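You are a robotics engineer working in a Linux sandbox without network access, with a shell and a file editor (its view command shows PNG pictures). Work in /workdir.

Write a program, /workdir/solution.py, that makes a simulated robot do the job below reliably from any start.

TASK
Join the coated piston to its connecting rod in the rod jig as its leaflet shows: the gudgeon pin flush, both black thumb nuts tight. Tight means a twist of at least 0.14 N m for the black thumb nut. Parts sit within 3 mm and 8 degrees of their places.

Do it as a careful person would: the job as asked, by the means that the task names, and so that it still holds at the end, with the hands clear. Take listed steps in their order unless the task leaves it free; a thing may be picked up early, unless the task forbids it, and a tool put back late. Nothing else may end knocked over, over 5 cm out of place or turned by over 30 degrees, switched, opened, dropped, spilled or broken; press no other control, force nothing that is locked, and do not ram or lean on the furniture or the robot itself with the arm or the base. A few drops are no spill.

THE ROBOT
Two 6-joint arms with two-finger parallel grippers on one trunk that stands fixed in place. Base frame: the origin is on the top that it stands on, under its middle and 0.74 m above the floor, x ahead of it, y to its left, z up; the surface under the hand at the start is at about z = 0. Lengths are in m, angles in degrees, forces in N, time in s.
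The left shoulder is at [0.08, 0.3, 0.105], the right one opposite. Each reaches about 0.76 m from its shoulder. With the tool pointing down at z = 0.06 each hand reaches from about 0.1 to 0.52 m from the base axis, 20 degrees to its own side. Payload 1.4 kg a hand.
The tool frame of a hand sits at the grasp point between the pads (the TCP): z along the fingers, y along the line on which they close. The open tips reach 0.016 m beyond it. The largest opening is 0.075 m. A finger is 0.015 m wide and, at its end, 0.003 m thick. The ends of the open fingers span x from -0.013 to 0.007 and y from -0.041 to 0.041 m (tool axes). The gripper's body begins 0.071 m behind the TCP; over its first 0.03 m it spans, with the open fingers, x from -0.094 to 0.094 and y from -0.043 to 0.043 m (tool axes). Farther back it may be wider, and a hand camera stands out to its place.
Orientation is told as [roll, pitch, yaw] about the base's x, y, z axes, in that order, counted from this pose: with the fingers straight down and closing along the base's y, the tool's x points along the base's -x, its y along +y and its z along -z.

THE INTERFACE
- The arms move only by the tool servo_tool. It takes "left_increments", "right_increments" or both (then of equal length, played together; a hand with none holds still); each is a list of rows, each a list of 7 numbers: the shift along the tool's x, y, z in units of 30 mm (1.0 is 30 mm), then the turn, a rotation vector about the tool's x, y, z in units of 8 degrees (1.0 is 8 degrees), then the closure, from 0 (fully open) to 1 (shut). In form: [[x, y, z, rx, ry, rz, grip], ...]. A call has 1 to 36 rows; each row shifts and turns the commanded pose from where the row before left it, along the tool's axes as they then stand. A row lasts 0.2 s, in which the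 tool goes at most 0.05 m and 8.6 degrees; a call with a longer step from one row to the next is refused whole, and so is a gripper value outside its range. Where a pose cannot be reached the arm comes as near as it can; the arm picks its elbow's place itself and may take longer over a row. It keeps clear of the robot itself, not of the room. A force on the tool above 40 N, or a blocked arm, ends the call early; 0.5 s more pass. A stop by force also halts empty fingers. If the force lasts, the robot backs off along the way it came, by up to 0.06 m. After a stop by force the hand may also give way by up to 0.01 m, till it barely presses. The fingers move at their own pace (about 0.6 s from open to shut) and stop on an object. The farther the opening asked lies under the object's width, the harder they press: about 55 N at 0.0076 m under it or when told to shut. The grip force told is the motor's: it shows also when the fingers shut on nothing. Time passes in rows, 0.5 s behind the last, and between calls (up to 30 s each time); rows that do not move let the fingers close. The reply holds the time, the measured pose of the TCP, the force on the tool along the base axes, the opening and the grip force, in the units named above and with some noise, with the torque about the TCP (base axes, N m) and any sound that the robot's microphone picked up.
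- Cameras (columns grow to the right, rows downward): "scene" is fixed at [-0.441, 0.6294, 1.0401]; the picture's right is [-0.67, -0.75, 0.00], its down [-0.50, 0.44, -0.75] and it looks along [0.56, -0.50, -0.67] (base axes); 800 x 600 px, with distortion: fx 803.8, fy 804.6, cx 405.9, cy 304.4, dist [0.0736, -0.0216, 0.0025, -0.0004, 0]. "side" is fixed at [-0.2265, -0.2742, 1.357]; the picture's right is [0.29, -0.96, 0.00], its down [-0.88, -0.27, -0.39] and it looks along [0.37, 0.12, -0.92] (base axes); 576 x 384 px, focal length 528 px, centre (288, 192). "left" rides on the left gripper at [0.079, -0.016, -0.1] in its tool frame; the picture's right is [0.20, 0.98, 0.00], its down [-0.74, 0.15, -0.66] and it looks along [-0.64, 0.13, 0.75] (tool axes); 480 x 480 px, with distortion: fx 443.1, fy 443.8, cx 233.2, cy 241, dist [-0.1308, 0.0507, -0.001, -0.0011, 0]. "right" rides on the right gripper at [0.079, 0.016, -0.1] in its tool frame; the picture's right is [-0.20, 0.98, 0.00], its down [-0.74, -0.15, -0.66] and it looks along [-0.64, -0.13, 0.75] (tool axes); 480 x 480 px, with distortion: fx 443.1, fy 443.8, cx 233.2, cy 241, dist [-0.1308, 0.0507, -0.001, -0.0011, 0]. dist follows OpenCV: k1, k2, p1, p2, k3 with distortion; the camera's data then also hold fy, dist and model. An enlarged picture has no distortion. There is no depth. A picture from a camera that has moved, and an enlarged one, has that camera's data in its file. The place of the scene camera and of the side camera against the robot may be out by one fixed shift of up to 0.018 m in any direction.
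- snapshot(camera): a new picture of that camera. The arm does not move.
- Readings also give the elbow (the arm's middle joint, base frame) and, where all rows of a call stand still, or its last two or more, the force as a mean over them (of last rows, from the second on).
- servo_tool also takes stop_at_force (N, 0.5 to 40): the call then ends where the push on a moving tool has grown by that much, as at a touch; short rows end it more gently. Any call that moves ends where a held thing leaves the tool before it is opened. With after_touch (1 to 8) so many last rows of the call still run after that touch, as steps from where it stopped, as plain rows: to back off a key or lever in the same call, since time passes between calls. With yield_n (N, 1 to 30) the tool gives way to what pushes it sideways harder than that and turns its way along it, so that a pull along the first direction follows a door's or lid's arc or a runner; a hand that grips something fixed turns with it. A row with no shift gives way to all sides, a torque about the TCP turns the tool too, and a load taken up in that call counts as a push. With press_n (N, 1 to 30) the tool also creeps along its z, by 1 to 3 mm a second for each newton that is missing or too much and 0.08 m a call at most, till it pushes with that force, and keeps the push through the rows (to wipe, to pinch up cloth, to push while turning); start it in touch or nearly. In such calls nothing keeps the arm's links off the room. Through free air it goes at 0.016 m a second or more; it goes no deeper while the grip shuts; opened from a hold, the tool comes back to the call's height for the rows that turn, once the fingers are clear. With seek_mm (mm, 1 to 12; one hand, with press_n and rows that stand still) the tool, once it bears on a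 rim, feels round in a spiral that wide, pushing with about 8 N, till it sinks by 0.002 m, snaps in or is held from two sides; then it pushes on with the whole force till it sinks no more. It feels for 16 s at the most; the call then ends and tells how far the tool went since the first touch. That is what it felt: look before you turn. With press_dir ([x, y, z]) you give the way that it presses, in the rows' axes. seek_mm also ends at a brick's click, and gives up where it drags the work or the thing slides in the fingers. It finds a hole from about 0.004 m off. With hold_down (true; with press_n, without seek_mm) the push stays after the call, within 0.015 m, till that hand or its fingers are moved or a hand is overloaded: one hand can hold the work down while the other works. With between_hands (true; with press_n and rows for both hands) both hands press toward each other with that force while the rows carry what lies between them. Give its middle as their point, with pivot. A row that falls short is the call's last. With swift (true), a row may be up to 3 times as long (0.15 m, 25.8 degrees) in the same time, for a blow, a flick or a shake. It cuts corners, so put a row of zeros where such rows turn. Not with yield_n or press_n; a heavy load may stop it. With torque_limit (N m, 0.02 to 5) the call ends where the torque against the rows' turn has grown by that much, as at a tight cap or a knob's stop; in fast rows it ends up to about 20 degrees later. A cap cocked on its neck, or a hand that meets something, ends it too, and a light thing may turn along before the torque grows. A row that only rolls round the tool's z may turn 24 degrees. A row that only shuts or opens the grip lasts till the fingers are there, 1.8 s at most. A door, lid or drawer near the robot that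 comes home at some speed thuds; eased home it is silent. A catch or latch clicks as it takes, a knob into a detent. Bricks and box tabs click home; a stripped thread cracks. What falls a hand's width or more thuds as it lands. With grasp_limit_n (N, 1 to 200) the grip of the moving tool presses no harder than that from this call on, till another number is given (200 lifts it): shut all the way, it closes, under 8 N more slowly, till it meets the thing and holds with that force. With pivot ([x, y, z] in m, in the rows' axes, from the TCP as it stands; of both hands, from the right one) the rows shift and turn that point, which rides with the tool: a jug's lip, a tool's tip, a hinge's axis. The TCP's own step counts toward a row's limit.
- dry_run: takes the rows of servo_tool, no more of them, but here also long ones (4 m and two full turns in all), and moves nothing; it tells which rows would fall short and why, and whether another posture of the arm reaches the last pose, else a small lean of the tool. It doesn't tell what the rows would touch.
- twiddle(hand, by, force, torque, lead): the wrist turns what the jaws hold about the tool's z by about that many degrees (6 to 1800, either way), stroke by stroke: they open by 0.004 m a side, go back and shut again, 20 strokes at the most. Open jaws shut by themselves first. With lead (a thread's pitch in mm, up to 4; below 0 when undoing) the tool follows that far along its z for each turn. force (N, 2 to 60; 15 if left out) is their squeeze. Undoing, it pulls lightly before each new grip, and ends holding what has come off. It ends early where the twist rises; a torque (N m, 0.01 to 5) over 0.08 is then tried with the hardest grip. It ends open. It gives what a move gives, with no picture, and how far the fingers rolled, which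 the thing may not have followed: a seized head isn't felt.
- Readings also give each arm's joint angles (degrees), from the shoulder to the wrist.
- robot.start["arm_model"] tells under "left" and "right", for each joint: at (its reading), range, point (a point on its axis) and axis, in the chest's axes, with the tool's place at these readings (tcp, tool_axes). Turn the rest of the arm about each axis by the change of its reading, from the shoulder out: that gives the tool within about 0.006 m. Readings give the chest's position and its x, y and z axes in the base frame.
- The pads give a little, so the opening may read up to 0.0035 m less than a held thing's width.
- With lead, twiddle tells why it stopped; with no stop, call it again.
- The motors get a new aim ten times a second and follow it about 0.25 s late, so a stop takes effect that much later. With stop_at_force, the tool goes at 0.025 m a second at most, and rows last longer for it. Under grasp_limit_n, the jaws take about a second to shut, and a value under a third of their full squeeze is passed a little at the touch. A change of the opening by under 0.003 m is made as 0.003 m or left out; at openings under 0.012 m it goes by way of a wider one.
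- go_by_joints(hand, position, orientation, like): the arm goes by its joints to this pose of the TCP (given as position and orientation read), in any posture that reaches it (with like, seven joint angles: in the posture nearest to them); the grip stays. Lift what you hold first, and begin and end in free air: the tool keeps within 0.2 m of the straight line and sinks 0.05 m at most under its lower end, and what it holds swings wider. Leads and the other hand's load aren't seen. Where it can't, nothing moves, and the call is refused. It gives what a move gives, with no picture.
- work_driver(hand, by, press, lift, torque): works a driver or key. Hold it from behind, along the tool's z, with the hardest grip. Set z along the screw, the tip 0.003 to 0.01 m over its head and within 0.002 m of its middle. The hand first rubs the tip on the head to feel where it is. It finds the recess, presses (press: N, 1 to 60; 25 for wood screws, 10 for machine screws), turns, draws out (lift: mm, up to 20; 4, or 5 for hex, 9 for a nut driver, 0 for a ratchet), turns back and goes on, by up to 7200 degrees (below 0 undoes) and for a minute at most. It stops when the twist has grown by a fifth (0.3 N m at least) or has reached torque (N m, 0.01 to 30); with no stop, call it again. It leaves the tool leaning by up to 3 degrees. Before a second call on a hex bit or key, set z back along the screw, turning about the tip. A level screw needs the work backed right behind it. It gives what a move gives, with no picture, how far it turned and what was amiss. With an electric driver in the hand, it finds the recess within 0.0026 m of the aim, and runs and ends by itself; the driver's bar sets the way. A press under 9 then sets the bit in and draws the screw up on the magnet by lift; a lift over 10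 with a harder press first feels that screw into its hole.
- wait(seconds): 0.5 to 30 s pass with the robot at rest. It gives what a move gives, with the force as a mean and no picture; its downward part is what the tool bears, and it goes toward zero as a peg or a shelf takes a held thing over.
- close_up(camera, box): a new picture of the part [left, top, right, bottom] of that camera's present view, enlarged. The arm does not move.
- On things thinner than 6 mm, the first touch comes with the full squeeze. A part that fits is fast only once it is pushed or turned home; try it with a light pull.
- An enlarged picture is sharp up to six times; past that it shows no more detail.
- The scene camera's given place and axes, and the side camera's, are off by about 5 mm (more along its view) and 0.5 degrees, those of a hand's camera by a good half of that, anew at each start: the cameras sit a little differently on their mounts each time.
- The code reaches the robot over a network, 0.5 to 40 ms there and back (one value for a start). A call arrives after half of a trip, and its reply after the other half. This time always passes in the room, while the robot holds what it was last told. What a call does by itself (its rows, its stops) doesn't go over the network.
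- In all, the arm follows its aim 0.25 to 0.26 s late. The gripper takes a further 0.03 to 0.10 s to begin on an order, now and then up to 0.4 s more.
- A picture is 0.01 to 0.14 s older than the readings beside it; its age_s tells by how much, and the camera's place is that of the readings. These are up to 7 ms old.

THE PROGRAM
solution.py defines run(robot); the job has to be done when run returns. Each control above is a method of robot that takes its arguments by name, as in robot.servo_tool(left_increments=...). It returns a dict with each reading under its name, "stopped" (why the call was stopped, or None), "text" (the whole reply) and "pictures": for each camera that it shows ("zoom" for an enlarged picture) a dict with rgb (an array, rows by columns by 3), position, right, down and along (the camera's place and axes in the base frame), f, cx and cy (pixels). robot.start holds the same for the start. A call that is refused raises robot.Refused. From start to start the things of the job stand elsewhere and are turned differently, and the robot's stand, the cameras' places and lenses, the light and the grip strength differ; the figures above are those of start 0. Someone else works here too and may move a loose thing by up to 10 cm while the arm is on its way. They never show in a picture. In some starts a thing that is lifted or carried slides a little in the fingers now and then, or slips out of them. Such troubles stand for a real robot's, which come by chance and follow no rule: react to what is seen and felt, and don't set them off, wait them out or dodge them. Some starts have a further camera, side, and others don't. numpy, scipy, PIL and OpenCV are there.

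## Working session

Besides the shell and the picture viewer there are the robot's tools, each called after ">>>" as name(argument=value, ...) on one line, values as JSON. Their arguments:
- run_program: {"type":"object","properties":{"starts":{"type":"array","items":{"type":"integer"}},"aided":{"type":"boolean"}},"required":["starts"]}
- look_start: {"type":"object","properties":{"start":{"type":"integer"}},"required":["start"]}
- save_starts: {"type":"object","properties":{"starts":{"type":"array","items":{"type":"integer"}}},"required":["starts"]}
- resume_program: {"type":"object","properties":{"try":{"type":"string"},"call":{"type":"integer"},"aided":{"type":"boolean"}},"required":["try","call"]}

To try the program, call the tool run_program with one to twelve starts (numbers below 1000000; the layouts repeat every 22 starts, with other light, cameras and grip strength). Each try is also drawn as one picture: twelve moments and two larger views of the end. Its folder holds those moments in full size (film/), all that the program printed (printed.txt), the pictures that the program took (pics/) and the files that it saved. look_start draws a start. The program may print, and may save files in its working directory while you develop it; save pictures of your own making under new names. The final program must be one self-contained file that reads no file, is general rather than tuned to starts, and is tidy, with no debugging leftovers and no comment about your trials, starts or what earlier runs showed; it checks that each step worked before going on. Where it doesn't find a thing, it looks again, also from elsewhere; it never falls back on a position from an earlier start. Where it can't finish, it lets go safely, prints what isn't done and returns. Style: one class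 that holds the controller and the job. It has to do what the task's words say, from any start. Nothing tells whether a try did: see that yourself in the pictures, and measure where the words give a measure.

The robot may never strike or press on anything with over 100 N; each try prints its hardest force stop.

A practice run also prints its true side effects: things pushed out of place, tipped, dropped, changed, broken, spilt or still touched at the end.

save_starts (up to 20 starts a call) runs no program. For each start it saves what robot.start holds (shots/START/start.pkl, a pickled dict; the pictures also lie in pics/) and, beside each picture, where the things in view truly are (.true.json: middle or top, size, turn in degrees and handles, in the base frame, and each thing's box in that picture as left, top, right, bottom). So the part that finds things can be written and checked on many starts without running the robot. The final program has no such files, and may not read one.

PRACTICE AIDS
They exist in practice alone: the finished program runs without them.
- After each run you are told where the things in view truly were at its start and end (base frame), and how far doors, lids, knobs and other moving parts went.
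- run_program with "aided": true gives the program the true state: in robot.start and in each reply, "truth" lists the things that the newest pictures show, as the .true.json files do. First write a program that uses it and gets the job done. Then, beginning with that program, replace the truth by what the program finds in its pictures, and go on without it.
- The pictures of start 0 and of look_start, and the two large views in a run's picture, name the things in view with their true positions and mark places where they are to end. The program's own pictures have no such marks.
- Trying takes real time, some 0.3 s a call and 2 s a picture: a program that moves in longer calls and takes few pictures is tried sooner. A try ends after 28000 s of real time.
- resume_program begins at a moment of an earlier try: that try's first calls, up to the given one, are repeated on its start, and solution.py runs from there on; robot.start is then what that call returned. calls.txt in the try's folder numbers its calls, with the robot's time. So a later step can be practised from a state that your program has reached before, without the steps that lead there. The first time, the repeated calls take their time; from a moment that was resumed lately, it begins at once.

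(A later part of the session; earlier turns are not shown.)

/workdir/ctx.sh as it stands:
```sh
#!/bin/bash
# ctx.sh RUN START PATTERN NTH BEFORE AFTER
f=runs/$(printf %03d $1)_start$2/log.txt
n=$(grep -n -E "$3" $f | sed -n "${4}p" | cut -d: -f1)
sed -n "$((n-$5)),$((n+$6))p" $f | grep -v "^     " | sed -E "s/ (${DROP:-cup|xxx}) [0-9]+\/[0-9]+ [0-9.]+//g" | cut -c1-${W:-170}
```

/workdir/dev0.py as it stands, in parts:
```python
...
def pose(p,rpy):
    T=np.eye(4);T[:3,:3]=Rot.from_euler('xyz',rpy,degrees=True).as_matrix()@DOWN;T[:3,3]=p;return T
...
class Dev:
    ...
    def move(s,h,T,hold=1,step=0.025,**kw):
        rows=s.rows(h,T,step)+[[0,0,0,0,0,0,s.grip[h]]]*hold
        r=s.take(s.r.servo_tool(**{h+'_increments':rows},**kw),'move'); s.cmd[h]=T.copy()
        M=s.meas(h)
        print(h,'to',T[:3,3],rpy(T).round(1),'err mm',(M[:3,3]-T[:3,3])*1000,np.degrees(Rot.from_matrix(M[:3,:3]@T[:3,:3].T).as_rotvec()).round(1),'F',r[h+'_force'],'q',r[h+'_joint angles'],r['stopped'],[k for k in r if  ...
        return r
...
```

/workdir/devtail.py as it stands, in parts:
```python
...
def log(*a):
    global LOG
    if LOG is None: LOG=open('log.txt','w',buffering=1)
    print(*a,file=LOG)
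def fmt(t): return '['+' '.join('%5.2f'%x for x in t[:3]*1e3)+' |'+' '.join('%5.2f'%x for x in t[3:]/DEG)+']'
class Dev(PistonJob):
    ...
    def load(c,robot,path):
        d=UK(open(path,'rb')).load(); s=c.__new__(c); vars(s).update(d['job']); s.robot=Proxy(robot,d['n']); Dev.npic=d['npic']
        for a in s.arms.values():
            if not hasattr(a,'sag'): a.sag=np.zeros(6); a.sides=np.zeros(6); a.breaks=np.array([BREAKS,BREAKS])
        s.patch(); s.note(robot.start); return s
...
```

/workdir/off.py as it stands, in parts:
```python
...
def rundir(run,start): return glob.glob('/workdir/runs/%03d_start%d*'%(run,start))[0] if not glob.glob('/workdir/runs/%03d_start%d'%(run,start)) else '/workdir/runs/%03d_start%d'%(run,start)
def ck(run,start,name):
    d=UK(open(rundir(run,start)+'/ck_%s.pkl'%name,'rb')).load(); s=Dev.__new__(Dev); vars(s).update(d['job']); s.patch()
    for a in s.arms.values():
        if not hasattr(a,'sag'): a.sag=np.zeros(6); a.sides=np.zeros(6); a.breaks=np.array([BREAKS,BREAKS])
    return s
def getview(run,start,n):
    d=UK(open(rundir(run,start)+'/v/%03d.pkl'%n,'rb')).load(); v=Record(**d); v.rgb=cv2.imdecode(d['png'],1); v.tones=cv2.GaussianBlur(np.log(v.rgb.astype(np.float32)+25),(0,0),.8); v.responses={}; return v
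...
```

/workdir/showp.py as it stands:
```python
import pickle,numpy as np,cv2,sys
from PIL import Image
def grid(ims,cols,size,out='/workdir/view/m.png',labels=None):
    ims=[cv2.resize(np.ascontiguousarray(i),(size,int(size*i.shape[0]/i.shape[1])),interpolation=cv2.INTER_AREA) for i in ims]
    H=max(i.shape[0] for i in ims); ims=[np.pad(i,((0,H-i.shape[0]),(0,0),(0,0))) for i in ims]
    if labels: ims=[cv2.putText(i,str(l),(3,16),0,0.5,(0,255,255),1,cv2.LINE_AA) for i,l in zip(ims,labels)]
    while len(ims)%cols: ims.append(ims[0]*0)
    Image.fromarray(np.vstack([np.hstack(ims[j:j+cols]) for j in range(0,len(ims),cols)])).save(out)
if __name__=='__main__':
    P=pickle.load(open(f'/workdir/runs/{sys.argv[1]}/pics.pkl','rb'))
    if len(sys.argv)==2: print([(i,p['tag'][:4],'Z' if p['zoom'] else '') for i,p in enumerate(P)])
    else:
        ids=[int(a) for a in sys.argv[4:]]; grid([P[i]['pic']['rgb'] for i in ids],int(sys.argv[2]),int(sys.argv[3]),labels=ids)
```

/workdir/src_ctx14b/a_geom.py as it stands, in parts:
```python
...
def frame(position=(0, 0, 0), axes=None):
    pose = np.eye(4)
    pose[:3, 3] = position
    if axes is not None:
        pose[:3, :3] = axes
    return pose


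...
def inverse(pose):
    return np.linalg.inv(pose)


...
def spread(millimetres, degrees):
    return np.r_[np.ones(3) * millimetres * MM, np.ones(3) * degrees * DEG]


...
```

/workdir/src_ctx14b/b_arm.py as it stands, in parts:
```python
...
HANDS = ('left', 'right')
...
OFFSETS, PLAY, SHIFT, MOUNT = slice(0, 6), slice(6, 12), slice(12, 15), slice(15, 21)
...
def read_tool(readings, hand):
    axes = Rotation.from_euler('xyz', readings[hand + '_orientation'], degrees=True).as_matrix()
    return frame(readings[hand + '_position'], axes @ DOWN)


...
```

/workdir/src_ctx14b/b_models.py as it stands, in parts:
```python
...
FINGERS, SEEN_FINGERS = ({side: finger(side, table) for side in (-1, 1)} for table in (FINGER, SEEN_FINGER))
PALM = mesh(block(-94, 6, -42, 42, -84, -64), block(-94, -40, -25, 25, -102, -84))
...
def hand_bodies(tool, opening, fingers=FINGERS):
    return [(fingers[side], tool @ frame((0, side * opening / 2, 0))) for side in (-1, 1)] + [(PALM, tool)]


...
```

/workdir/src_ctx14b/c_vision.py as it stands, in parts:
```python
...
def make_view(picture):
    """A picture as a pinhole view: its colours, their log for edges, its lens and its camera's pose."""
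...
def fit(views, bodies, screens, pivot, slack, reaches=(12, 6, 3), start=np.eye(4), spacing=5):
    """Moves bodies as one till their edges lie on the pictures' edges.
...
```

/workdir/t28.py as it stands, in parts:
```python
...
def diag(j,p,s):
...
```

>>> run_program(starts=[47,1016,1018,1021,1024,1025,1026,1027,1028,1029,1030,1031])

```text
start 47: the program ran to its end; ended at 2181 s after 1448 calls; force stops 0; side effects: none; picture: runs/037_start47/film.png
truly, at the start (base frame, m): 
truly, at the end (base frame, m): crown guard middle [0.345, -0.11, 0.016], turned 133.0 degrees; coated piston middle [0.345, -0.11, 0.034], turned 179.0 degrees; connecting rod middle [0.345, -0.11, 0.086], turned -180.0 degrees; gudgeon pin middle [0.345, -0.11, 0.04], turned -1.0 degrees; bearing shell middle [0.346, -0.11, 0.103], turned -180.0 degrees; shell keeper middle [0.346, -0.11, 0.112], turned 0.0 degrees; bearing shell middle [0.346, -0.11, 0.123], turned -180.0 degrees; rod cap middle [0.346, -0.11, 0.125], turned 0.0 degrees; black thumb nut middle [0.318, -0.11, 0.14], turned -134.0 degrees; black thumb nut middle [0.374, -0.109, 0.139], turned -132.0 degrees; wide bright piston middle [0.327, 0.285, 0.023], turned 10.0 degrees; wide bright piston middle [0.245, 0.38, 0.023], turned -65.0 degrees; narrow bright piston middle [0.327, 0.38, 0.02], turned -130.0 degrees; ribbed parts rest middle [0.265, -0.31, 0.005], turned -90.0 degrees; steel piston pin middle [0.322, -0.58, 0.167], turned 0.0 degrees; steel piston pin middle [0.396, -0.58, 0.167], turned 0.0 degrees
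The piston is on its rod: the pin is flush and both nuts are tight.
cpu 335

start 1016: the program ran to its end; ended at 2138 s after 1390 calls; force stops 0; side effects: none; picture: runs/037_start1016/film.png
truly, at the start (base frame, m): 
truly, at the end (base frame, m): crown guard middle [0.295, -0.06, 0.016], turned -95.0 degrees; coated piston middle [0.295, -0.06, 0.034], turned -1.0 degrees; connecting rod middle [0.295, -0.06, 0.086], turned 179.0 degrees; gudgeon pin middle [0.295, -0.06, 0.04], turned -1.0 degrees; bearing shell middle [0.296, -0.06, 0.103], turned -1.0 degrees; shell keeper middle [0.296, -0.061, 0.112], turned -1.0 degrees; bearing shell middle [0.295, -0.06, 0.123], turned 179.0 degrees; rod cap middle [0.295, -0.06, 0.125], turned -1.0 degrees; black thumb nut middle [0.324, -0.06, 0.139], turned -165.0 degrees; black thumb nut middle [0.268, -0.06, 0.14], turned -178.0 degrees; wide bright piston middle [0.277, 0.335, 0.023], turned 10.0 degrees; steel piston pin middle [0.272, -0.53, 0.167], turned 0.0 degrees; steel piston pin middle [0.346, -0.53, 0.167], turned 0.0 degrees; narrow bright piston middle [0.195, 0.335, 0.02], turned -20.0 degrees; ribbed parts rest middle [0.215, -0.26, 0.005], turned -90.0 degrees; narrow bright piston middle [0.277, 0.43, 0.02], turned -130.0 degrees
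At the piston: the piston is not where it was.
The piston is on its rod: the pin is flush and both nuts are tight.
cpu 339

start 1018: the program ran to its end; ended at 2195 s after 1518 calls; force stops 0; side effects: none; picture: runs/037_start1018/film.png
truly, at the start (base frame, m): 
truly, at the end (base frame, m): crown guard middle [0.295, -0.06, 0.016], turned 114.0 degrees; coated piston middle [0.295, -0.06, 0.034], turned 0.0 degrees; connecting rod middle [0.295, -0.06, 0.086], turned -180.0 degrees; gudgeon pin middle [0.295, -0.06, 0.04], turned 180.0 degrees; bearing shell middle [0.294, -0.061, 0.103], turned 0.0 degrees; shell keeper middle [0.294, -0.061, 0.112], turned -180.0 degrees; bearing shell middle [0.293, -0.061, 0.123], turned -180.0 degrees; rod cap middle [0.294, -0.061, 0.125], turned 180.0 degrees; black thumb nut middle [0.266, -0.06, 0.139], turned 8.0 degrees; black thumb nut middle [0.322, -0.06, 0.14], turned 77.0 degrees; wide bright piston middle [0.277, 0.335, 0.023], turned 10.0 degrees; steel piston pin middle [0.272, -0.53, 0.167], turned 0.0 degrees; steel piston pin middle [0.346, -0.53, 0.167], turned 0.0 degrees; ribbed parts rest middle [0.215, -0.26, 0.005], turned -90.0 degrees; grey pin tray middle [0.29, -0.55, 0.143], turned 0.0 degrees; steel piston pin middle [0.309, -0.57, 0.167], turned 0.0 degrees
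The piston is on its rod: the pin is flush and both nuts are tight.
cpu 331

start 1021: the program ran to its end; ended at 2228 s after 1500 calls; force stops 0; side effects: none; picture: runs/037_start1021/film.png
truly, at the start (base frame, m): 
truly, at the end (base frame, m): crown guard middle [0.345, -0.11, 0.016], turned 57.0 degrees; coated piston middle [0.344, -0.11, 0.034], turned 180.0 degrees; connecting rod middle [0.345, -0.11, 0.086], turned -179.0 degrees; gudgeon pin middle [0.345, -0.11, 0.04], turned 0.0 degrees; bearing shell middle [0.344, -0.11, 0.103], turned -179.0 degrees; shell keeper middle [0.344, -0.11, 0.112], turned -179.0 degrees; bearing shell middle [0.344, -0.11, 0.123], turned -179.0 degrees; rod cap middle [0.344, -0.11, 0.125], turned 1.0 degrees; black thumb nut middle [0.316, -0.11, 0.139], turned 46.0 degrees; black thumb nut middle [0.372, -0.11, 0.14], turned 37.0 degrees; wide bright piston middle [0.327, 0.285, 0.023], turned 10.0 degrees; wide bright piston middle [0.245, 0.38, 0.023], turned -65.0 degrees; narrow bright piston middle [0.327, 0.38, 0.02], turned -130.0 degrees; ribbed parts rest middle [0.265, -0.31, 0.005], turned -90.0 degrees; steel piston pin middle [0.322, -0.58, 0.167], turned 0.0 degrees; mask plate middle [0.457, 0.322, 0.013], turned -90.0 degrees
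The piston is on its rod: the pin is flush and both nuts are tight.
cpu 346

start 1024: the program ran to its end; ended at 2337 s after 1565 calls; force stops 0; side effects: none; picture: runs/037_start1024/film.png
truly, at the start (base frame, m): 
truly, at the end (base frame, m): crown guard middle [0.295, -0.16, 0.016], turned -18.0 degrees; coated piston middle [0.295, -0.16, 0.034], turned 180.0 degrees; connecting rod middle [0.295, -0.16, 0.086], turned 179.0 degrees; gudgeon pin middle [0.295, -0.16, 0.04], turned 180.0 degrees; bearing shell middle [0.296, -0.161, 0.103], turned -1.0 degrees; shell keeper middle [0.296, -0.16, 0.113], turned 179.0 degrees; bearing shell middle [0.296, -0.161, 0.123], turned 179.0 degrees; rod cap middle [0.295, -0.16, 0.125], turned 179.0 degrees; black thumb nut middle [0.324, -0.16, 0.139], turned -11.0 degrees; black thumb nut middle [0.268, -0.16, 0.14], turned 163.0 degrees; narrow bright piston middle [0.277, 0.33, 0.02], turned -130.0 degrees; wide bright piston middle [0.277, 0.235, 0.023], turned 10.0 degrees; narrow bright piston middle [0.195, 0.235, 0.02], turned -20.0 degrees; mask plate middle [0.407, 0.272, 0.013], turned -90.0 degrees; ribbed parts rest middle [0.215, -0.36, 0.005], turned -90.0 degrees; steel piston pin middle [0.272, -0.63, 0.167], turned 0.0 degrees
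At the cup: the hand was held up on its way to the cup.
At the lower shell: the shell is not where it was.
The piston is on its rod: the pin is flush and both nuts are tight.
cpu 349

start 1025: the program ran to its end; ended at 2197 s after 1484 calls; force stops 0; side effects: none; picture: runs/037_start1025/film.png
truly, at the start (base frame, m): 
truly, at the end (base frame, m): crown guard middle [0.295, -0.06, 0.016], turned -176.0 degrees; coated piston middle [0.295, -0.06, 0.034], turned 0.0 degrees; connecting rod middle [0.295, -0.06, 0.086], turned -179.0 degrees; gudgeon pin middle [0.295, -0.06, 0.04], turned 180.0 degrees; bearing shell middle [0.294, -0.06, 0.103], turned 1.0 degrees; shell keeper middle [0.294, -0.061, 0.112], turned 1.0 degrees; bearing shell middle [0.294, -0.061, 0.123], turned -179.0 degrees; rod cap middle [0.294, -0.061, 0.125], turned 1.0 degrees; black thumb nut middle [0.322, -0.06, 0.14], turned -159.0 degrees; black thumb nut middle [0.266, -0.06, 0.139], turned -4.0 degrees; wide bright piston middle [0.277, 0.335, 0.023], turned 10.0 degrees; steel piston pin middle [0.272, -0.53, 0.167], turned 0.0 degrees; steel piston pin middle [0.346, -0.53, 0.167], turned 0.0 degrees; ribbed parts rest middle [0.215, -0.26, 0.005], turned -90.0 degrees; narrow bright piston middle [0.277, 0.43, 0.02], turned -130.0 degrees; grey pin tray middle [0.29, -0.55, 0.143], turned 0.0 degrees
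The piston is on its rod: the pin is flush and both nuts are tight.
cpu 350

start 1026: the program ran to its end; ended at 2473 s after 1716 calls; force stops 0; side effects: none; picture: runs/037_start1026/film.png
truly, at the start (base frame, m): 
truly, at the end (base frame, m): crown guard middle [0.344, -0.11, 0.016], turned -24.0 degrees; coated piston middle [0.344, -0.11, 0.034], turned -1.0 degrees; connecting rod middle [0.345, -0.11, 0.086], turned -179.0 degrees; gudgeon pin middle [0.345, -0.11, 0.04], turned -1.0 degrees; bearing shell middle [0.345, -0.11, 0.103], turned -179.0 degrees; shell keeper middle [0.346, -0.11, 0.113], turned 1.0 degrees; bearing shell middle [0.346, -0.11, 0.123], turned -179.0 degrees; rod cap middle [0.345, -0.111, 0.125], turned 1.0 degrees; black thumb nut middle [0.318, -0.11, 0.14], turned -37.0 degrees; black thumb nut middle [0.374, -0.11, 0.139], turned -95.0 degrees; wide bright piston middle [0.327, 0.285, 0.023], turned 10.0 degrees; narrow bright piston middle [0.245, 0.285, 0.02], turned -20.0 degrees; narrow bright piston middle [0.327, 0.38, 0.02], turned -130.0 degrees; wide bright piston middle [0.245, 0.38, 0.023], turned -65.0 degrees; ribbed parts rest middle [0.265, -0.31, 0.005], turned -90.0 degrees; mask plate middle [0.457, 0.322, 0.013], turned -90.0 degrees
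The piston is on its rod: the pin is flush and both nuts are tight.
cpu 445

start 1027: the program ran to its end; ended at 2153 s after 1481 calls; force stops 0; side effects: none; picture: runs/037_start1027/film.png
truly, at the start (base frame, m): 
truly, at the end (base frame, m): crown guard middle [0.345, -0.21, 0.016], turned -151.0 degrees; coated piston middle [0.345, -0.21, 0.034], turned 0.0 degrees; connecting rod middle [0.345, -0.21, 0.086], turned -180.0 degrees; gudgeon pin middle [0.345, -0.21, 0.04], turned -180.0 degrees; bearing shell middle [0.346, -0.21, 0.103], turned 0.0 degrees; shell keeper middle [0.346, -0.211, 0.112], turned -180.0 degrees; bearing shell middle [0.346, -0.21, 0.123], turned -180.0 degrees; rod cap middle [0.346, -0.21, 0.125], turned 180.0 degrees; black thumb nut middle [0.374, -0.21, 0.139], turned 175.0 degrees; black thumb nut middle [0.318, -0.21, 0.14], turned -126.0 degrees; wide bright piston middle [0.245, 0.28, 0.023], turned -65.0 degrees; narrow bright piston middle [0.327, 0.28, 0.02], turned -130.0 degrees; narrow bright piston middle [0.245, 0.185, 0.02], turned -20.0 degrees; wide bright piston middle [0.327, 0.185, 0.023], turned 10.0 degrees; ribbed parts rest middle [0.265, -0.41, 0.005], turned -90.0 degrees; mask plate middle [0.457, 0.222, 0.013], turned -90.0 degrees
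The piston is on its rod: the pin is flush and both nuts are tight.
cpu 307

start 1028: the program ran to its end; ended at 935 s after 589 calls; force stops 0; side effects: none; picture: runs/037_start1028/film.png
truly, at the start (base frame, m): 
truly, at the end (base frame, m): 
At the rod: the rod is not in the hand.
At the rod: the rod is not in the hand.
At the rod: the rod is not in the hand.
At the rod: the rod is not in the hand.
At the rod: the rod is not in the hand.
At the rod: the rod is not in the hand.
At the rod: the rod is not in the hand.
At the rod: the rod is not in the hand.
At the rod: the rod is not in the hand.
Not done: rod, gudgeon pin, lower shell, journal, upper shell, cap, near nut, far nut.
cpu 100

start 1029: the program ran to its end; ended at 2372 s after 1587 calls; force stops 0; side effects: none; picture: runs/037_start1029/film.png
truly, at the start (base frame, m): 
truly, at the end (base frame, m): crown guard middle [0.295, -0.06, 0.015], turned -106.0 degrees; coated piston middle [0.295, -0.06, 0.033], turned 179.0 degrees; connecting rod middle [0.296, -0.06, 0.086], turned -179.0 degrees; gudgeon pin middle [0.295, -0.06, 0.04], turned 0.0 degrees; bearing shell middle [0.296, -0.061, 0.103], turned 1.0 degrees; shell keeper middle [0.296, -0.061, 0.112], turned -179.0 degrees; bearing shell middle [0.295, -0.061, 0.123], turned 0.0 degrees; rod cap middle [0.295, -0.06, 0.125], turned 1.0 degrees; black thumb nut middle [0.324, -0.06, 0.139], turned -160.0 degrees; black thumb nut middle [0.268, -0.06, 0.14], turned -23.0 degrees; wide bright piston middle [0.277, 0.335, 0.023], turned 10.0 degrees; steel piston pin middle [0.346, -0.53, 0.167], turned 0.0 degrees; steel piston pin middle [0.272, -0.53, 0.167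], turned 0.0 degrees; narrow bright piston middle [0.195, 0.335, 0.02], turned -20.0 degrees; ribbed parts rest middle [0.215, -0.26, 0.005], turned -90.0 degrees; grey pin tray middle [0.29, -0.55, 0.143], turned 0.0 degrees
At the journal: the hand was held up on its way to the spool.
At the upper shell: the shell is not where it was.
The piston is on its rod: the pin is flush and both nuts are tight.
cpu 343

start 1030: the program ran to its end; ended at 1060 s after 739 calls; force stops 0; side effects: none; picture: runs/037_start1030/film.png
truly, at the start (base frame, m): 
truly, at the end (base frame, m): 
At the rod: the rod is not in the hand.
At the lower shell: the shell is not where it was.
At the lower shell: no way was found to take the lower shell.
At the lower shell: no way was found to take the lower shell.
At the lower shell: no way was found to take the lower shell.
At the lower shell: no way was found to take the lower shell.
At the lower shell: no way was found to take the lower shell.
At the lower shell: no way was found to take the lower shell.
At the lower shell: no way was found to take the lower shell.
At the lower shell: no way was found to take the lower shell.
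Not done: lower shell, journal, upper shell, cap, near nut, far nut, gudgeon pin.
cpu 205

start 1031: the program ran to its end; ended at 2218 s after 1486 calls; force stops 0; side effects: none; picture: runs/037_start1031/film.png
truly, at the start (base frame, m): 
truly, at the end (base frame, m): crown guard middle [0.295, -0.11, 0.016], turned -104.0 degrees; coated piston middle [0.295, -0.11, 0.034], turned 180.0 degrees; connecting rod middle [0.295, -0.11, 0.086], turned 179.0 degrees; gudgeon pin middle [0.295, -0.11, 0.04], turned 180.0 degrees; bearing shell middle [0.296, -0.11, 0.103], turned 179.0 degrees; shell keeper middle [0.296, -0.11, 0.112], turned -1.0 degrees; bearing shell middle [0.296, -0.11, 0.123], turned 179.0 degrees; rod cap middle [0.295, -0.11, 0.125], turned 179.0 degrees; black thumb nut middle [0.324, -0.11, 0.139], turned 166.0 degrees; black thumb nut middle [0.268, -0.11, 0.14], turned 119.0 degrees; wide bright piston middle [0.277, 0.285, 0.023], turned 10.0 degrees; narrow bright piston middle [0.277, 0.38, 0.02], turned -130.0 degrees; narrow bright piston middle [0.195, 0.285, 0.02], turned -20.0 degrees; mask plate middle [0.407, 0.322, 0.013], turned -90.0 degrees; ribbed parts rest middle [0.215, -0.31, 0.005], turned -90.0 degrees; wide bright piston middle [0.195, 0.38, 0.023], turned -65.0 degrees
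The piston is on its rod: the pin is flush and both nuts are tight.
cpu 362
```

```bash
cd /workdir; grep -n "TROUBLE\|PICK\|ident rod\|grip left 0.0\|grip right 0.0" runs/037_start1028/log.txt | cut -c1-175 | sed -n 1,50p; W=150 DROP="cup|pis" ./ctx.sh 37 1028 "TROUBLE" 1 16 8
```

```text
11:  ident rod True 0.5 #23 score 0.64 shown 0.98 colour 0.71 around 0.00 [386.63 -45.42   6.75]
26:PICK cup cup right 17.0 at [190.87 -40.67   0.19] tilts [14, 15] tcp [-2.77  0.   22.34] z [ 0.26  0.   -0.97] x [-0.97  0.   -0.26] way [0. 0. 1.] cpu 43
35:  grip right 0.0 -> 56.2 6.9
77:PICK piston piston right 19.4 at [321.44 -74.61   0.22] tilts [20, 20] tcp [-3.85 -1.27 45.44] z [ 0.32  0.11 -0.94] x [-0.89 -0.29 -0.34] way [0. 0. 1.] cpu 50
86:  grip right 0.0 -> 50.9 53.4
133:PICK rod RELAY right 16.3 at [385.6  -44.57   7.95] tilts [5, 5] tcp [ 0.   12.15 28.94] z [ 0.   -1.    0.09] x [ 0.   -0.09 -1.  ] way None cpu 67
142:  grip right 0.0 -> 20.5 53.8
148:PICK rod rod left 16.9 at [228.9   16.52   7.69] tilts [1, 90] tcp [ 0.  10.7 88.5] z [ 0. -1.  0.] x [ 0. -0. -1.] way [0. 0. 1.] cpu 69
157:  grip left 0.0 -> 0.0 39.9
158:TROUBLE the rod is not in the hand
161:  ident rod True 0.5 #125 score 0.59 shown 0.98 colour 0.87 around 0.00 [224.69  17.71   7.85]
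164:PICK rod rod left 14.0 at [224.42  16.96   8.94] tilts [0, 90] tcp [ 0.  10.7 88.5] z [ 0. -1.  0.] x [ 0. -0. -1.] way [0. 0. 1.] cpu 72
173:  grip left 0.0 -> 0.0 41.7
174:TROUBLE the rod is not in the hand
177:  ident rod True 0.5 #130 score 0.57 shown 1.00 colour 0.83 around 0.00 [227.97  17.64   8.02]
180:PICK rod rod left 12.0 at [227.92  17.23   8.68] tilts [0, 90] tcp [ 0.  10.7 88.5] z [ 0. -1.  0.] x [ 0. -0. -1.] way [0. 0. 1.] cpu 75
189:  grip left 0.0 -> 0.0 41.9
190:TROUBLE the rod is not in the hand
193:  ident rod True 0.5 #135 score 0.61 shown 0.92 colour 0.87 around 0.00 [226.97  18.02   7.92]
196:PICK rod rod left 9.9 at [226.79  17.52   8.8 ] tilts [0, 90] tcp [ 0.  10.7 88.5] z [ 0. -1.  0.] x [ 0. -0. -1.] way [0. 0. 1.] cpu 78
205:  grip left 0.0 -> 0.0 41.1
206:TROUBLE the rod is not in the hand
209:  ident rod False 0.5 #140 score 0.60 shown 0.90 colour 0.84 around 0.00 [228.84  19.79   9.77]
211:  ident rod True 0.45 #142 score 0.61 shown 0.88 colour 0.91 around 0.01 [224.8   19.93  10.73]
214:PICK rod rod left 7.9 at [225.05  19.89   9.05] tilts [1, 90] tcp [ 0.  10.7 88.5] z [ 0. -1.  0.] x [ 0. -0. -1.] way [0. 0. 1.] cpu 83
223:  grip left 0.0 -> 0.0 34.4
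224:TROUBLE the rod is not in the hand
227:  ident rod True 0.5 #147 score 0.58 shown 1.00 colour 0.88 around 0.00 [227.53  16.41   9.2 ]
230:PICK rod rod left 5.9 at [227.55  16.51   8.86] tilts [0, 90] tcp [ 0.  10.7 88.5] z [ 0. -1.  0.] x [ 0. -0. -1.] way [0. 0. 1.] cpu 86
239:  grip left 0.0 -> 0.0 41.4
240:TROUBLE the rod is not in the hand
243:  ident rod False 0.5 #152 score 0.60 shown 0.86 colour 0.89 around 0.01 [224.38  17.18  10.22]
245:  ident rod True 0.45 #154 score 0.56 shown 0.98 colour 0.86 around 0.00 [226.46  19.23  10.51]
248:PICK rod rod left 3.8 at [226.57  20.28   9.17] tilts [1, 90] tcp [ 0.  10.7 88.5] z [ 0. -1.  0.] x [ 0. -0. -1.] way [0. 0. 1.] cpu 91
257:  grip left 0.0 -> 0.0 37.9
258:TROUBLE the rod is not in the hand
261:  ident rod True 0.5 #159 score 0.58 shown 0.95 colour 0.83 around 0.00 [225.71  17.15   8.18]
264:PICK rod rod left 1.9 at [225.64  16.72   8.78] tilts [0, 90] tcp [ 0.  10.7 88.5] z [ 0. -1.  0.] x [ 0. -0. -1.] way [0. 0. 1.] cpu 94
273:  grip left 0.0 -> 0.0 41.6
274:TROUBLE the rod is not in the hand
277:  ident rod False 0.5 #164 score 0.59 shown 0.85 colour 0.85 around 0.00 [226.98  17.42   8.81]
279:  ident rod True 0.45 #166 score 0.64 shown 0.82 colour 0.76 around 0.00 [227.01  18.21   9.62]
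282:PICK rod rod left 0.4 at [228.02  17.15   7.85] tilts [1, 90] tcp [ 0.  10.7 88.5] z [ 0. -1.  0.] x [ 0. -0. -1.] way [0. 0. 1.] cpu 99
291:  grip left 0.0 -> 0.0 38.3
292:TROUBLE the rod is not in the hand
  grip right 0.0 -> 20.5 53.8
  #118 r   rod 69/317 2.8
  #119 r   jig 57/124 0.4 rod 70/313 0.4
  settle False 8 4.0 -> [ 0.24  0.13 -1.75 |-0.64  0.57  0.06] F [1.1, 2.2, -0.9]
  grip right 28.4 -> 28.1 0.0
  #120 r   jig 57/131 0.5 rod 68/460 2.3
PICK rod rod left 16.9 at [228.9   16.52   7.69] tilts [1, 90] tcp [ 0.  10.7 88.5] z [ 0. -1.  0.] x [ 0. -0. -1.] way [0. 0. 1.] cpu 69
  grip left 71.0 -> 71.1 0.0
  #121 l   jig 52/75 4.9 rod 59/409 1.2
  settle True 1 2.4 -> [ 0.07  1.08 -0.85 | 0.28  0.05  0.02] F [0.8, -2.4, 1.5]
  #122 l   rod 58/479 1.3
  settle True 3 4.2 -> [-0.10 -0.41  0.30 |-0.44  0.18  0.01] F [-1.4, 2.6, -2.2]
  #123 l   rod 59/556 1.3
  settle True 1 1.1 -> [ 0.07 -0.23  0.05 |-0.28  0.15  0.04] F [-1.4, 2.7, -1.4]
  settle True 0 0.3 -> [ 0.07 -0.23  0.06 |-0.28  0.15  0.04] F [-1.4, 2.7, -1.4]
  grip left 0.0 -> 0.0 39.9
TROUBLE the rod is not in the hand
REGROUP rod
  grip left 67.0 -> 66.9 0.1
  ident rod True 0.5 #125 score 0.59 shown 0.98 colour 0.87 around 0.00 [224.69  17.71   7.85]
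regrouped; missing []
 open_up rod left 13.9 room 2.0 0s
PICK rod rod left 14.0 at [224.42  16.96   8.94] tilts [0, 90] tcp [ 0.  10.7 88.5] z [ 0. -1.  0.] x [ 0. -0. -1.] way [0. 0. 1.] cpu 72
  grip left 71.0 -> 70.7 0.2
  #126 l   jig 49/85 3.5 rod 59/413 3.7
```

```bash
cd /workdir && W=170 DROP="cup|pis" ./ctx.sh 37 1030 "TROUBLE the shell is not where" 1 22 26
```

```text
  settle False 1 2.1 -> [-2.02  1.20 -0.66 | 1.28 -0.86 -1.47] F [-0.4, -0.3, 1.0]
  gauge #224 r True ang 45 y 0.50 level -1.05  jig 60/752 0.1 rod 50/405 0.4
  settle False 1 2.5 -> [-1.43  0.67 -2.06 | 1.51 -1.02 -0.34] F [-1.6, 2.6, 0.7]
  gauge #225 r True ang 45 y -0.40 level -2.09  jig 67/740 0.2 rod 51/388 0.3
 pushed
  bearings #226 r True  jig 58/695 2.4 
  gauge #227 r True ang 46 y 0.00   jig 57/818 0.3 rod 61/356 0.4
  #228 l [ 0.10  0.26 -0.26 |-0.16 -0.00 -0.06]  jig 66/766 1.5 rod 60/277 1.1 pin 58/50 2.5
  #229 r [-0.16  0.32 -0.45 | 0.03 -0.01 -0.21]  jig 56/820 0.0 rod 61/362 0.1 pin 73/111 3.3
  #230 l [-0.35 -0.14 -0.44 | 0.02 -0.06 -0.54]  jig 66/765 0.2 rod 60/290 0.7 pin 65/92 1.1
  #231 r [-0.20  0.26 -0.39 |-0.07 -0.07 -0.20]  jig 56/817 0.0 rod 61/351 0.1 pin 73/112 0.4
STEP gudgeon pin True t 871.2 
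CHECKPOINT gudgeon pin call 653 t 871.2 cpu 145
 open_up shell right 13.8 room 2.0 1s
 open_up shell right 12.9 room 2.0 1s
PICK shell RELAY right 19.6 at [ 162.95 -177.92   20.42] tilts [16, 15] tcp [-15.85   0.     3.98] z [ 0.26 -0.   -0.97] x [ 0.97 -0.    0.26] way None cpu 151
  grip right 30.8 -> 31.2 0.0
  #232 r   !she* 1/299 1.4
TROUBLE the shell is not where it was
REGROUP lower shell
  ident shell True 0.5 #234 score 0.76 shown 0.99 colour 0.96 around 0.00 [ 140.39 -259.38   20.27]
regrouped; missing []
 open_up shell right 13.8 room 2.0 1s
 open_up shell None room 0.7 1s
TROUBLE no way was found to take the lower shell
REGROUP lower shell
  ident shell True 0.5 #236 score 0.78 shown 0.99 colour 0.93 around 0.00 [ 140.62 -259.8    19.99]
regrouped; missing []
 open_up shell right 13.8 room 2.0 1s
 open_up shell None room 0.7 1s
TROUBLE no way was found to take the lower shell
REGROUP lower shell
  ident shell True 0.5 #239 score 0.57 shown 0.91 colour 0.86 around 0.00 [ 140.43 -258.72   18.75]
regrouped; missing []
 open_up shell right 13.8 room 2.0 1s
 open_up shell None room 0.7 1s
TROUBLE no way was found to take the lower shell
REGROUP lower shell
  ident shell True 0.5 #241 score 0.80 shown 0.98 colour 0.81 around 0.00 [ 139.42 -258.65   20.42]
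regrouped; missing []
 open_up shell right 13.8 room 2.0 1s
 open_up shell None room 0.7 1s
TROUBLE no way was found to take the lower shell
REGROUP lower shell
  ident shell False 0.5 #244 score 0.50 shown 0.89 colour 0.92 around 0.01 [ 140.78 -258.38   18.93]
```

```bash
cd /workdir && python off.py 37 4 330 1028:120,121,122,123,124,128 1030:233,234
```

```text
(no output)
```

View /workdir/view/m.png

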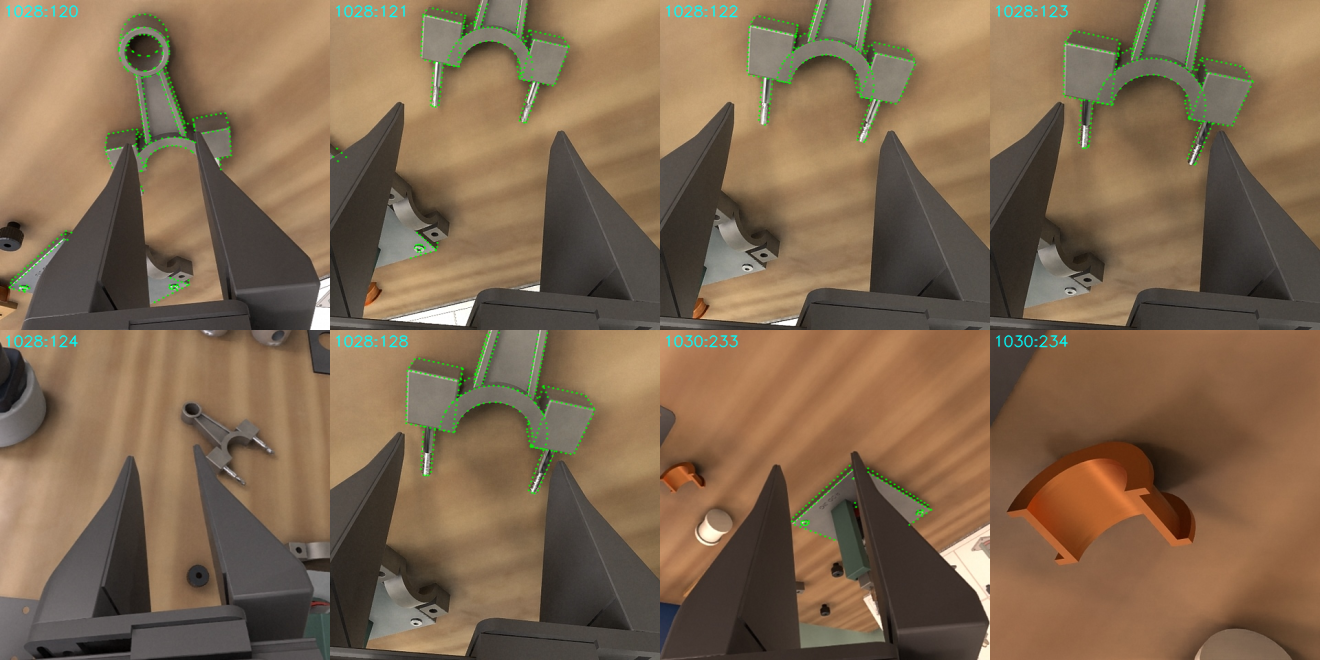

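```bash
cd /workdir && sed -n 1,11p src/g_look.py; grep -n "MOUNT" src/*.py | cut -c1-170; grep -n "ARM_DOUBT\|ARM_SPREAD\|ARM_ERR" src/*.py | cut -c1-200; cat > t118.py <<'E'
from off import *
import re
for d in sorted(glob.glob('runs/03[47]_start*')):
    run,start=int(d[5:8]),int(d.split('start')[1]); L=open(d+'/log.txt').read().split('\n')
    i=[k for k,l in enumerate(L) if l.startswith('PICK rod rod')][0]
    g=[k for k in range(i,i+20) if L[k].startswith('  grip left 0.0') or L[k].startswith('  grip right 0.0')]
    if not g: continue
    n=int([re.match(r'  #(\d+)',L[k])[1] for k in range(i,g[0]) if L[k].startswith('  #')][-1])
    v=getview(run,start,n); j=ck(run,start,'piston'); arm=j.arms[v.camera]
    rod=[v.pose@T for k,r,s,sh,T in v.drawn if k=='rod'][0]
    tool=v.pose@inverse(arm.mount); fing=[b for b in v.screens if any(b[0] is f for f in FINGERS.values()) and np.linalg.norm(b[1][:3,3]-tool[:3,3])<.1]
    f=fit([v],fing,[b for b in v.screens if b[0] is PALM],tool,np.diag(spread(4,1)**2),(9,6,4,3),spacing=4)
    print(run,start,v.camera[0],n,L[g[0]][7:],'| mount',fmt(arm.errors[MOUNT]),'| rod z %.1f tcp in rod'%(rod[2,3]*1e3),(inverse(rod)@tool)[:3,3]*1e3,'| fingers %.2f'%f.score,fmt(f.twist))
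E
python t118.py | cut -c1-230
```

```text
    # ------------------------------------------------------------ looking

    def find_mount(self, hand):
        """Where a hand's camera truly sits on the tool, from how it sees the fingers."""
        view, tool = make_view(self.robot.start['pictures'][hand]), read_tool(self.robot.start, hand)
        *fingers, palm = hand_bodies(tool, self.arms[hand].opening, SEEN_FINGERS)
        fits = [fit([view], fingers, [palm], view.pose, spread([3, 3, 5], 0.12), (22, 14, 8, 5, 3, 3),
                    view.pose @ frame((0, 0, depth)) @ inverse(view.pose), 4) for depth in (-0.004, 0, 0.004)]
        return inverse(max(fits, key=lambda each: each.score).move @ tool) @ view.pose

src/b_arm.py:35:OFFSETS, PLAY, SHIFT, MOUNT = slice(0, 6), slice(6, 12), slice(12, 15), slice(15, 21)
src/g_look.py:54:        effects[:, self.arms[hand].slot][:, MOUNT] = twist_effects(self.tool(hand), point)
src/g_look.py:105:            arm.mount = twist_pose(arm.errors[MOUNT]) @ arm.given_mount
src/b_arm.py:36:ARM_DOUBT = np.r_[np.array([2, 1, 1, 4, 1.5, 1.5]) * DEG, [0.25 * DEG] * 6, 0.02, 0.02, 0.001,
src/f_move.py:14:        self.arms = {hand: Record(slot=self.allot(ARM_DOUBT), errors=np.zeros(21), base=ARM_BASE[hand], command=None,
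src/g_look.py:74:            moved, kept = np.abs(arm.read - arm.sighted), np.ones(len(ARM_DOUBT))
src/g_look.py:77:                self.fade(arm.slot, kept, ARM_DOUBT)
34 44 l 93 left 0.0 -> 60.0 55.0 | mount [ 0.54 -0.33  0.39 |-0.47  0.02  0.09] | rod z 9.1 tcp in rod [-0.54 12.   88.28] | fingers 0.55 [ 0.40 -0.38 -2.68 |-1.20 -3.37  0.03]
34 45 l 97 left 0.0 -> 60.1 54.7 | mount [ 0.17  0.29  0.61 |-0.25  0.50 -0.12] | rod z 7.5 tcp in rod [-0.05  9.98 87.99] | fingers 0.49 [ 1.15  0.56 -3.96 |-0.24 -2.16  1.23]
34 47 l 159 left 0.0 -> 60.3 45.3 | mount [ 0.06 -0.20  0.19 |-0.58 -0.25  0.13] | rod z 8.6 tcp in rod [ 0.72 10.53 90.26] | fingers 0.54 [ 0.85 -0.59 -3.57 |-0.59 -2.55 -0.31]
34 48 l 101 left 0.0 -> 60.3 49.7 | mount [ 0.50 -0.04  0.35 |-0.11  0.15  0.21] | rod z 8.9 tcp in rod [ 0.1  11.14 90.01] | fingers 0.52 [ 0.84 -0.69 -2.92 |-0.51 -2.65 -0.54]
34 49 l 106 left 0.0 -> 60.2 50.3 | mount [ 0.12 -0.08  0.20 |-0.76 -0.09  0.05] | rod z 8.0 tcp in rod [ 0.13 10.64 88.17] | fingers 0.55 [ 0.19 -0.01 -2.86 |-0.39 -2.91  0.66]
34 51 l 114 left 0.0 -> 60.1 49.6 | mount [ 0.32 -0.15  0.14 |-0.35  0.37  0.09] | rod z 9.2 tcp in rod [ 0.53  9.56 88.7 ] | fingers 0.50 [ 0.40 -0.71 -2.70 |-0.72 -2.62 -0.58]
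34 52 l 161 left 0.0 -> 60.2 52.5 | mount [ 0.51 -0.29  0.60 |-0.03  0.28  0.38] | rod z 8.1 tcp in rod [-0.36 10.36 88.45] | fingers 0.51 [ 0.71 -0.65 -2.80 |-0.38 -2.42  0.01]
34 53 l 98 left 0.0 -> 60.2 49.4 | mount [ 0.67 -0.00  0.05 |-0.56  0.07 -0.18] | rod z 8.7 tcp in rod [ 0.46 11.17 88.27] | fingers 0.54 [ 0.71 -0.02 -3.56 |-1.34 -3.32 -0.07]
34 54 l 101 left 0.0 -> 60.1 46.2 | mount [ 0.24 -0.35  0.33 |-0.13  0.05  0.07] | rod z 8.7 tcp in rod [ 0.31 10.31 88.61] | fingers 0.52 [ 0.84 -1.05 -3.72 |-0.82 -3.24 -0.61]
34 55 l 112 left 0.0 -> 60.2 50.9 | mount [ 0.60 -0.28  0.20 |-0.56 -0.17  0.05] | rod z 7.5 tcp in rod [ 0.37 10.81 89.44] | fingers 0.54 [ 0.66 -0.46 -3.02 |-0.71 -2.93 -0.05]
34 78 l 122 left 0.0 -> 60.2 47.2 | mount [ 0.20 -0.22  0.74 |-0.09 -0.04  0.09] | rod z 9.6 tcp in rod [ 0.06 11.15 88.4 ] | fingers 0.46 [ 1.45  0.00 -4.52 |-0.17 -2.20  0.63]
34 80 l 111 left 0.0 -> 60.2 45.9 | mount [ 0.54 -0.01  0.50 |-0.62  0.04 -0.10] | rod z 8.0 tcp in rod [ 0.52  9.99 89.31] | fingers 0.57 [ 0.46 -0.12 -2.75 |-0.70 -2.71 -0.19]
37 1016 l 100 left 0.0 -> 60.1 49.8 | mount [ 0.34  0.16  0.29 |-0.12 -0.06  0.08] | rod z 8.3 tcp in rod [ 0.17 10.05 88.28] | fingers 0.57 [ 0.79  0.05 -3.10 |-0.54 -2.48  0.10]
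37 1018 l 95 left 0.0 -> 60.4 44.9 | mount [ 0.34  0.07  0.19 |-0.18  0.06  0.02] | rod z 8.4 tcp in rod [ 0.12 15.12 88.74] | fingers 0.57 [ 0.39 -0.75 -2.70 |-0.57 -2.74 -0.94]
37 1021 l 94 left 0.0 -> 60.2 49.7 | mount [ 0.39 -0.15  0.45 |-0.48  0.03 -0.11] | rod z 8.9 tcp in rod [ 0.13 10.26 88.92] | fingers 0.51 [ 0.09 -0.58 -2.00 |-1.39 -2.12 -1.12]
37 1024 l 107 left 0.0 -> 60.1 47.4 | mount [ 0.37 -0.09  0.07 |-0.50 -0.00  0.01] | rod z 9.3 tcp in rod [-0.11 10.35 90.59] | fingers 0.49 [ 0.88  0.45 -3.02 |-0.02 -2.45  1.18]
37 1025 l 101 left 0.0 -> 60.2 50.0 | mount [ 0.66  0.07  0.46 |-0.10  0.25  0.03] | rod z 7.5 tcp in rod [ 0.56 10.72 87.54] | fingers 0.60 [ 0.77 -0.46 -2.69 |-1.16 -3.35 -0.61]
37 1026 l 109 left 0.0 -> 60.2 45.2 | mount [ 0.33  0.21  0.33 |-0.08 -0.16 -0.16] | rod z 7.5 tcp in rod [-0.85 10.89 89.49] | fingers 0.53 [ 1.10 -0.16 -2.99 |-0.43 -2.44 -0.26]
37 1027 l 113 left 0.0 -> 60.1 50.6 | mount [ 0.70  0.21  0.20 |-0.53  0.06 -0.05] | rod z 7.8 tcp in rod [ 0.05 10.71 90.14] | fingers 0.58 [ 0.56  0.09 -2.50 |-0.77 -2.90 -0.06]
37 1028 l 123 left 0.0 -> 0.0 39.9 | mount [-0.07  0.32  0.91 |-0.15  0.51 -0.03] | rod z 7.9 tcp in rod [ 1.17 10.51 88.46] | fingers 0.36 [ 0.96  0.91 -4.59 | 1.26 -0.18  1.57]
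37 1029 l 96 left 0.0 -> 60.0 52.9 | mount [ 0.59 -0.25  0.05 |-0.22  0.28  0.16] | rod z 9.1 tcp in rod [ 0.61 11.06 88.5 ] | fingers 0.54 [ 0.91 -0.72 -3.54 |-0.49 -2.23 -0.16]
37 1030 l 111 left 0.0 -> 60.3 49.7 | mount [ 0.29 -0.01  0.35 |-0.44 -0.14  0.13] | rod z 7.6 tcp in rod [ 0.14 11.44 88.03] | fingers 0.48 [ 0.30 -0.21 -2.25 |-0.76 -2.41 -0.37]
37 1031 l 118 left 0.0 -> 60.2 49.7 | mount [ 0.45 -0.24  0.39 |-0.18  0.65  0.06] | rod z 8.4 tcp in rod [ 0.34  9.75 88.64] | fingers 0.50 [ 0.62 -0.33 -3.12 |-0.17 -2.80  0.43]
37 47 l 105 left 0.0 -> 60.3 45.4 | mount [ 0.48  0.19 -0.11 |-0.68 -0.24 -0.09] | rod z 8.8 tcp in rod [ 0.1  10.21 88.37] | fingers 0.57 [ 0.70 -0.22 -3.19 |-1.27 -3.06 -0.54]
```

```bash
cd /workdir && sed -n 10,36p src/f_move.py; sed -n '/^def fit(/,/^def /p' src/c_vision.py; cat > t119.py <<'E'
from off import *
def fingers_fit(views,tools,opening,shift=(0,0,0)):
    *fingers, palm = hand_bodies(np.eye(4), opening, SEEN_FINGERS)
    V=[]
    for v,t in zip(views,tools):
        w=Record(**vars(v)); w.pose=inverse(t)@v.pose; V.append(w)
    P=V[0].pose
    fits=[fit(V, fingers, [palm], P, spread([3, 3, 5], 0.12), (22, 14, 8, 5, 3, 3), P @ frame((0, 0, depth)) @ inverse(P), 4) for depth in (-0.004, 0, 0.004)]
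    return max(fits,key=lambda f:f.score)
if __name__=='__main__':
  for x in sys.argv[1:]:
    run,start=map(int,x.split(':')); j=ck(run,start,'survey'); st=pickle.load(open('shots/%d/start.pkl'%start,'rb'))
    for hand in HANDS:
        arm=j.arms[hand]; v0=make_view(st['pictures'][hand]); t0=read_tool(st,hand); nominal=inverse(t0)@v0.pose
        f=fingers_fit([v0],[t0],st[hand+'_grip_width']); out='%s %s start s%.2f %s |'%(x,hand[0],f.score,-f.move[:3,3]*1e3)
        VS=[]
        for n in range(1,45):
            if not os.path.exists(rundir(run,start)+'/v/%03d.pkl'%n): break
            v=getview(run,start,n)
            if v.camera==hand and np.ravel(v.focal)[0]<450: VS.append(v)
        R=[]
        for v in VS[:6]:
            f=fingers_fit([v],[v.pose@inverse(nominal)],.075); R.append(np.r_[-f.move[:3,3]*1e3,f.score])
        R=np.array(R); f=fingers_fit(VS[:4],[v.pose@inverse(nominal) for v in VS[:4]],.075)
        print(out,'median',np.median(R,0),'sd',R.std(0)[:3].round(1),'joint',-f.move[:3,3]*1e3,flush=True)
E
python t119.py 37:1028 37:1027 37:1030 | cut -c1-200
```

```text
    def __init__(self, robot):
        self.robot, self.mishaps = robot, (Trouble, robot.Refused, ValueError)
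        self.rng = np.random.default_rng(0)
        self.doubt = np.zeros((0, 0))
        self.arms = {hand: Record(slot=self.allot(ARM_DOUBT), errors=np.zeros(21), base=ARM_BASE[hand], command=None,
                                  grip=0.0, load=None, hold=None, misses=0, failures=[], sag=np.zeros(6), sides=np.zeros(6),
                                  breaks=np.array([BREAKS, BREAKS]))
                     for hand in HANDS}
        self.jig, *self.parts = (Record(slot=self.allot([0] * 6), kind=kind, shape=shape, pose=None, place=None)
                                 for kind, shape in [('jig', JIG)] + [(kind, SHAPES[kind]) for kind in PARTS])
        self.jig.place = np.eye(4)
        for thing in [self.jig, *self.parts]:
            thing.biases = {hand: Record(slot=self.allot([1] * 6), value=np.zeros(6), sight=EZ, count=1) for hand in HANDS}
        self.placed = {'jig': self.jig}
        self.room, self.wood, self.lenses, self.hunches, self.tray_shown = {}, {}, {}, [], 0
        self.errand = None
        self.note(robot.start)
        for hand, arm in self.arms.items():
            arm.sighted = arm.read
            arm.given_mount = arm.mount = self.find_mount(hand)

    # ------------------------------------------------------------ readings and rows

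    def note(self, reply):
        self.readings = reply
        for hand, arm in self.arms.items():
            arm.read = read_joints(reply, hand)
def fit(views, bodies, screens, pivot, slack, reaches=(12, 6, 3), start=np.eye(4), spacing=5):
    """Moves bodies as one till their edges lie on the pictures' edges.

    The slack tells how far they may be from where they are given, as a twist in the pivot's axes.
    The result holds the move, the share of the edges that were found and the twist's covariance."""
    twist = pose_twist(inverse(pivot) @ start @ pivot)
    prior = np.diag(1 / np.square(slack)) if np.ndim(slack) == 1 else np.linalg.inv(slack)
    information, found = prior, np.zeros(0)
    for reach in reaches:
        move = pivot @ twist_pose(twist) @ inverse(pivot)
        scans = []
        for view in views:
            points, along = visible_edges(view, [(shape, move @ pose) for shape, pose in bodies], screens, spacing)
            if len(points):
                spots, normals = edge_pixels(view, points, along)
                scans.append((*nearby_edges(view, spots, normals, reach),
                              edge_jacobian(view, move @ pivot, points, normals)))
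        if not scans:
            break
        offsets, strengths, jacobian = (np.concatenate(each) for each in zip(*scans))
        step = np.zeros(6)
        for width in np.geomspace(reach * 0.7, max(reach * 0.3, 1.2), 5):
            gaps, weights = match_edges(offsets, strengths, jacobian @ step, width)
            weighted = jacobian.T * weights / (0.7 * width) ** 2
            information = weighted @ jacobian + prior
            step += np.linalg.solve(information, weighted @ gaps - prior @ (twist + step))
        found = match_edges(offsets, strengths, jacobian @ step, 2.5)[1]
        twist = pose_twist(twist_pose(twist) @ twist_pose(step))
    return Record(move=pivot @ twist_pose(twist) @ inverse(pivot), twist=twist, count=len(found),
                  score=found.sum() / (len(found) + 5), covariance=np.linalg.inv(information))


def responses(view, shrink):
37:1028 l start s0.40 [-0.88  2.16 -3.54] | median [ 1.93  0.25 -8.27  0.39] sd [0.5 0.2 0.4] joint [ 1.63  0.43 -8.09]
37:1028 r start s0.65 [ 1.19 -2.71 -4.52] | median [ 1.28 -2.07 -5.14  0.61] sd [0.2 0.2 0.6] joint [ 1.51 -2.59 -4.88]
37:1027 l start s0.64 [-3.3   2.64  6.03] | median [-2.95  2.54  5.57  0.68] sd [0.2 0.2 0.2] joint [-3.08  2.58  5.61]
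37:1027 r start s0.68 [-6.31 -2.76  4.98] | median [-6.08 -2.17  4.79  0.63] sd [0.1 0.2 0.1] joint [-6.23 -1.98  4.81]
37:1030 l start s0.65 [3.53 3.03 3.65] | median [3.65 2.74 3.26 0.69] sd [0.1 0.3 0.3] joint [3.59 2.34 3.13]
37:1030 r start s0.63 [-1.62  0.2   5.46] | median [-1.49  0.68  5.28  0.68] sd [0.1 0.2 0.3] joint [-1.43  0.83  5.19]
```

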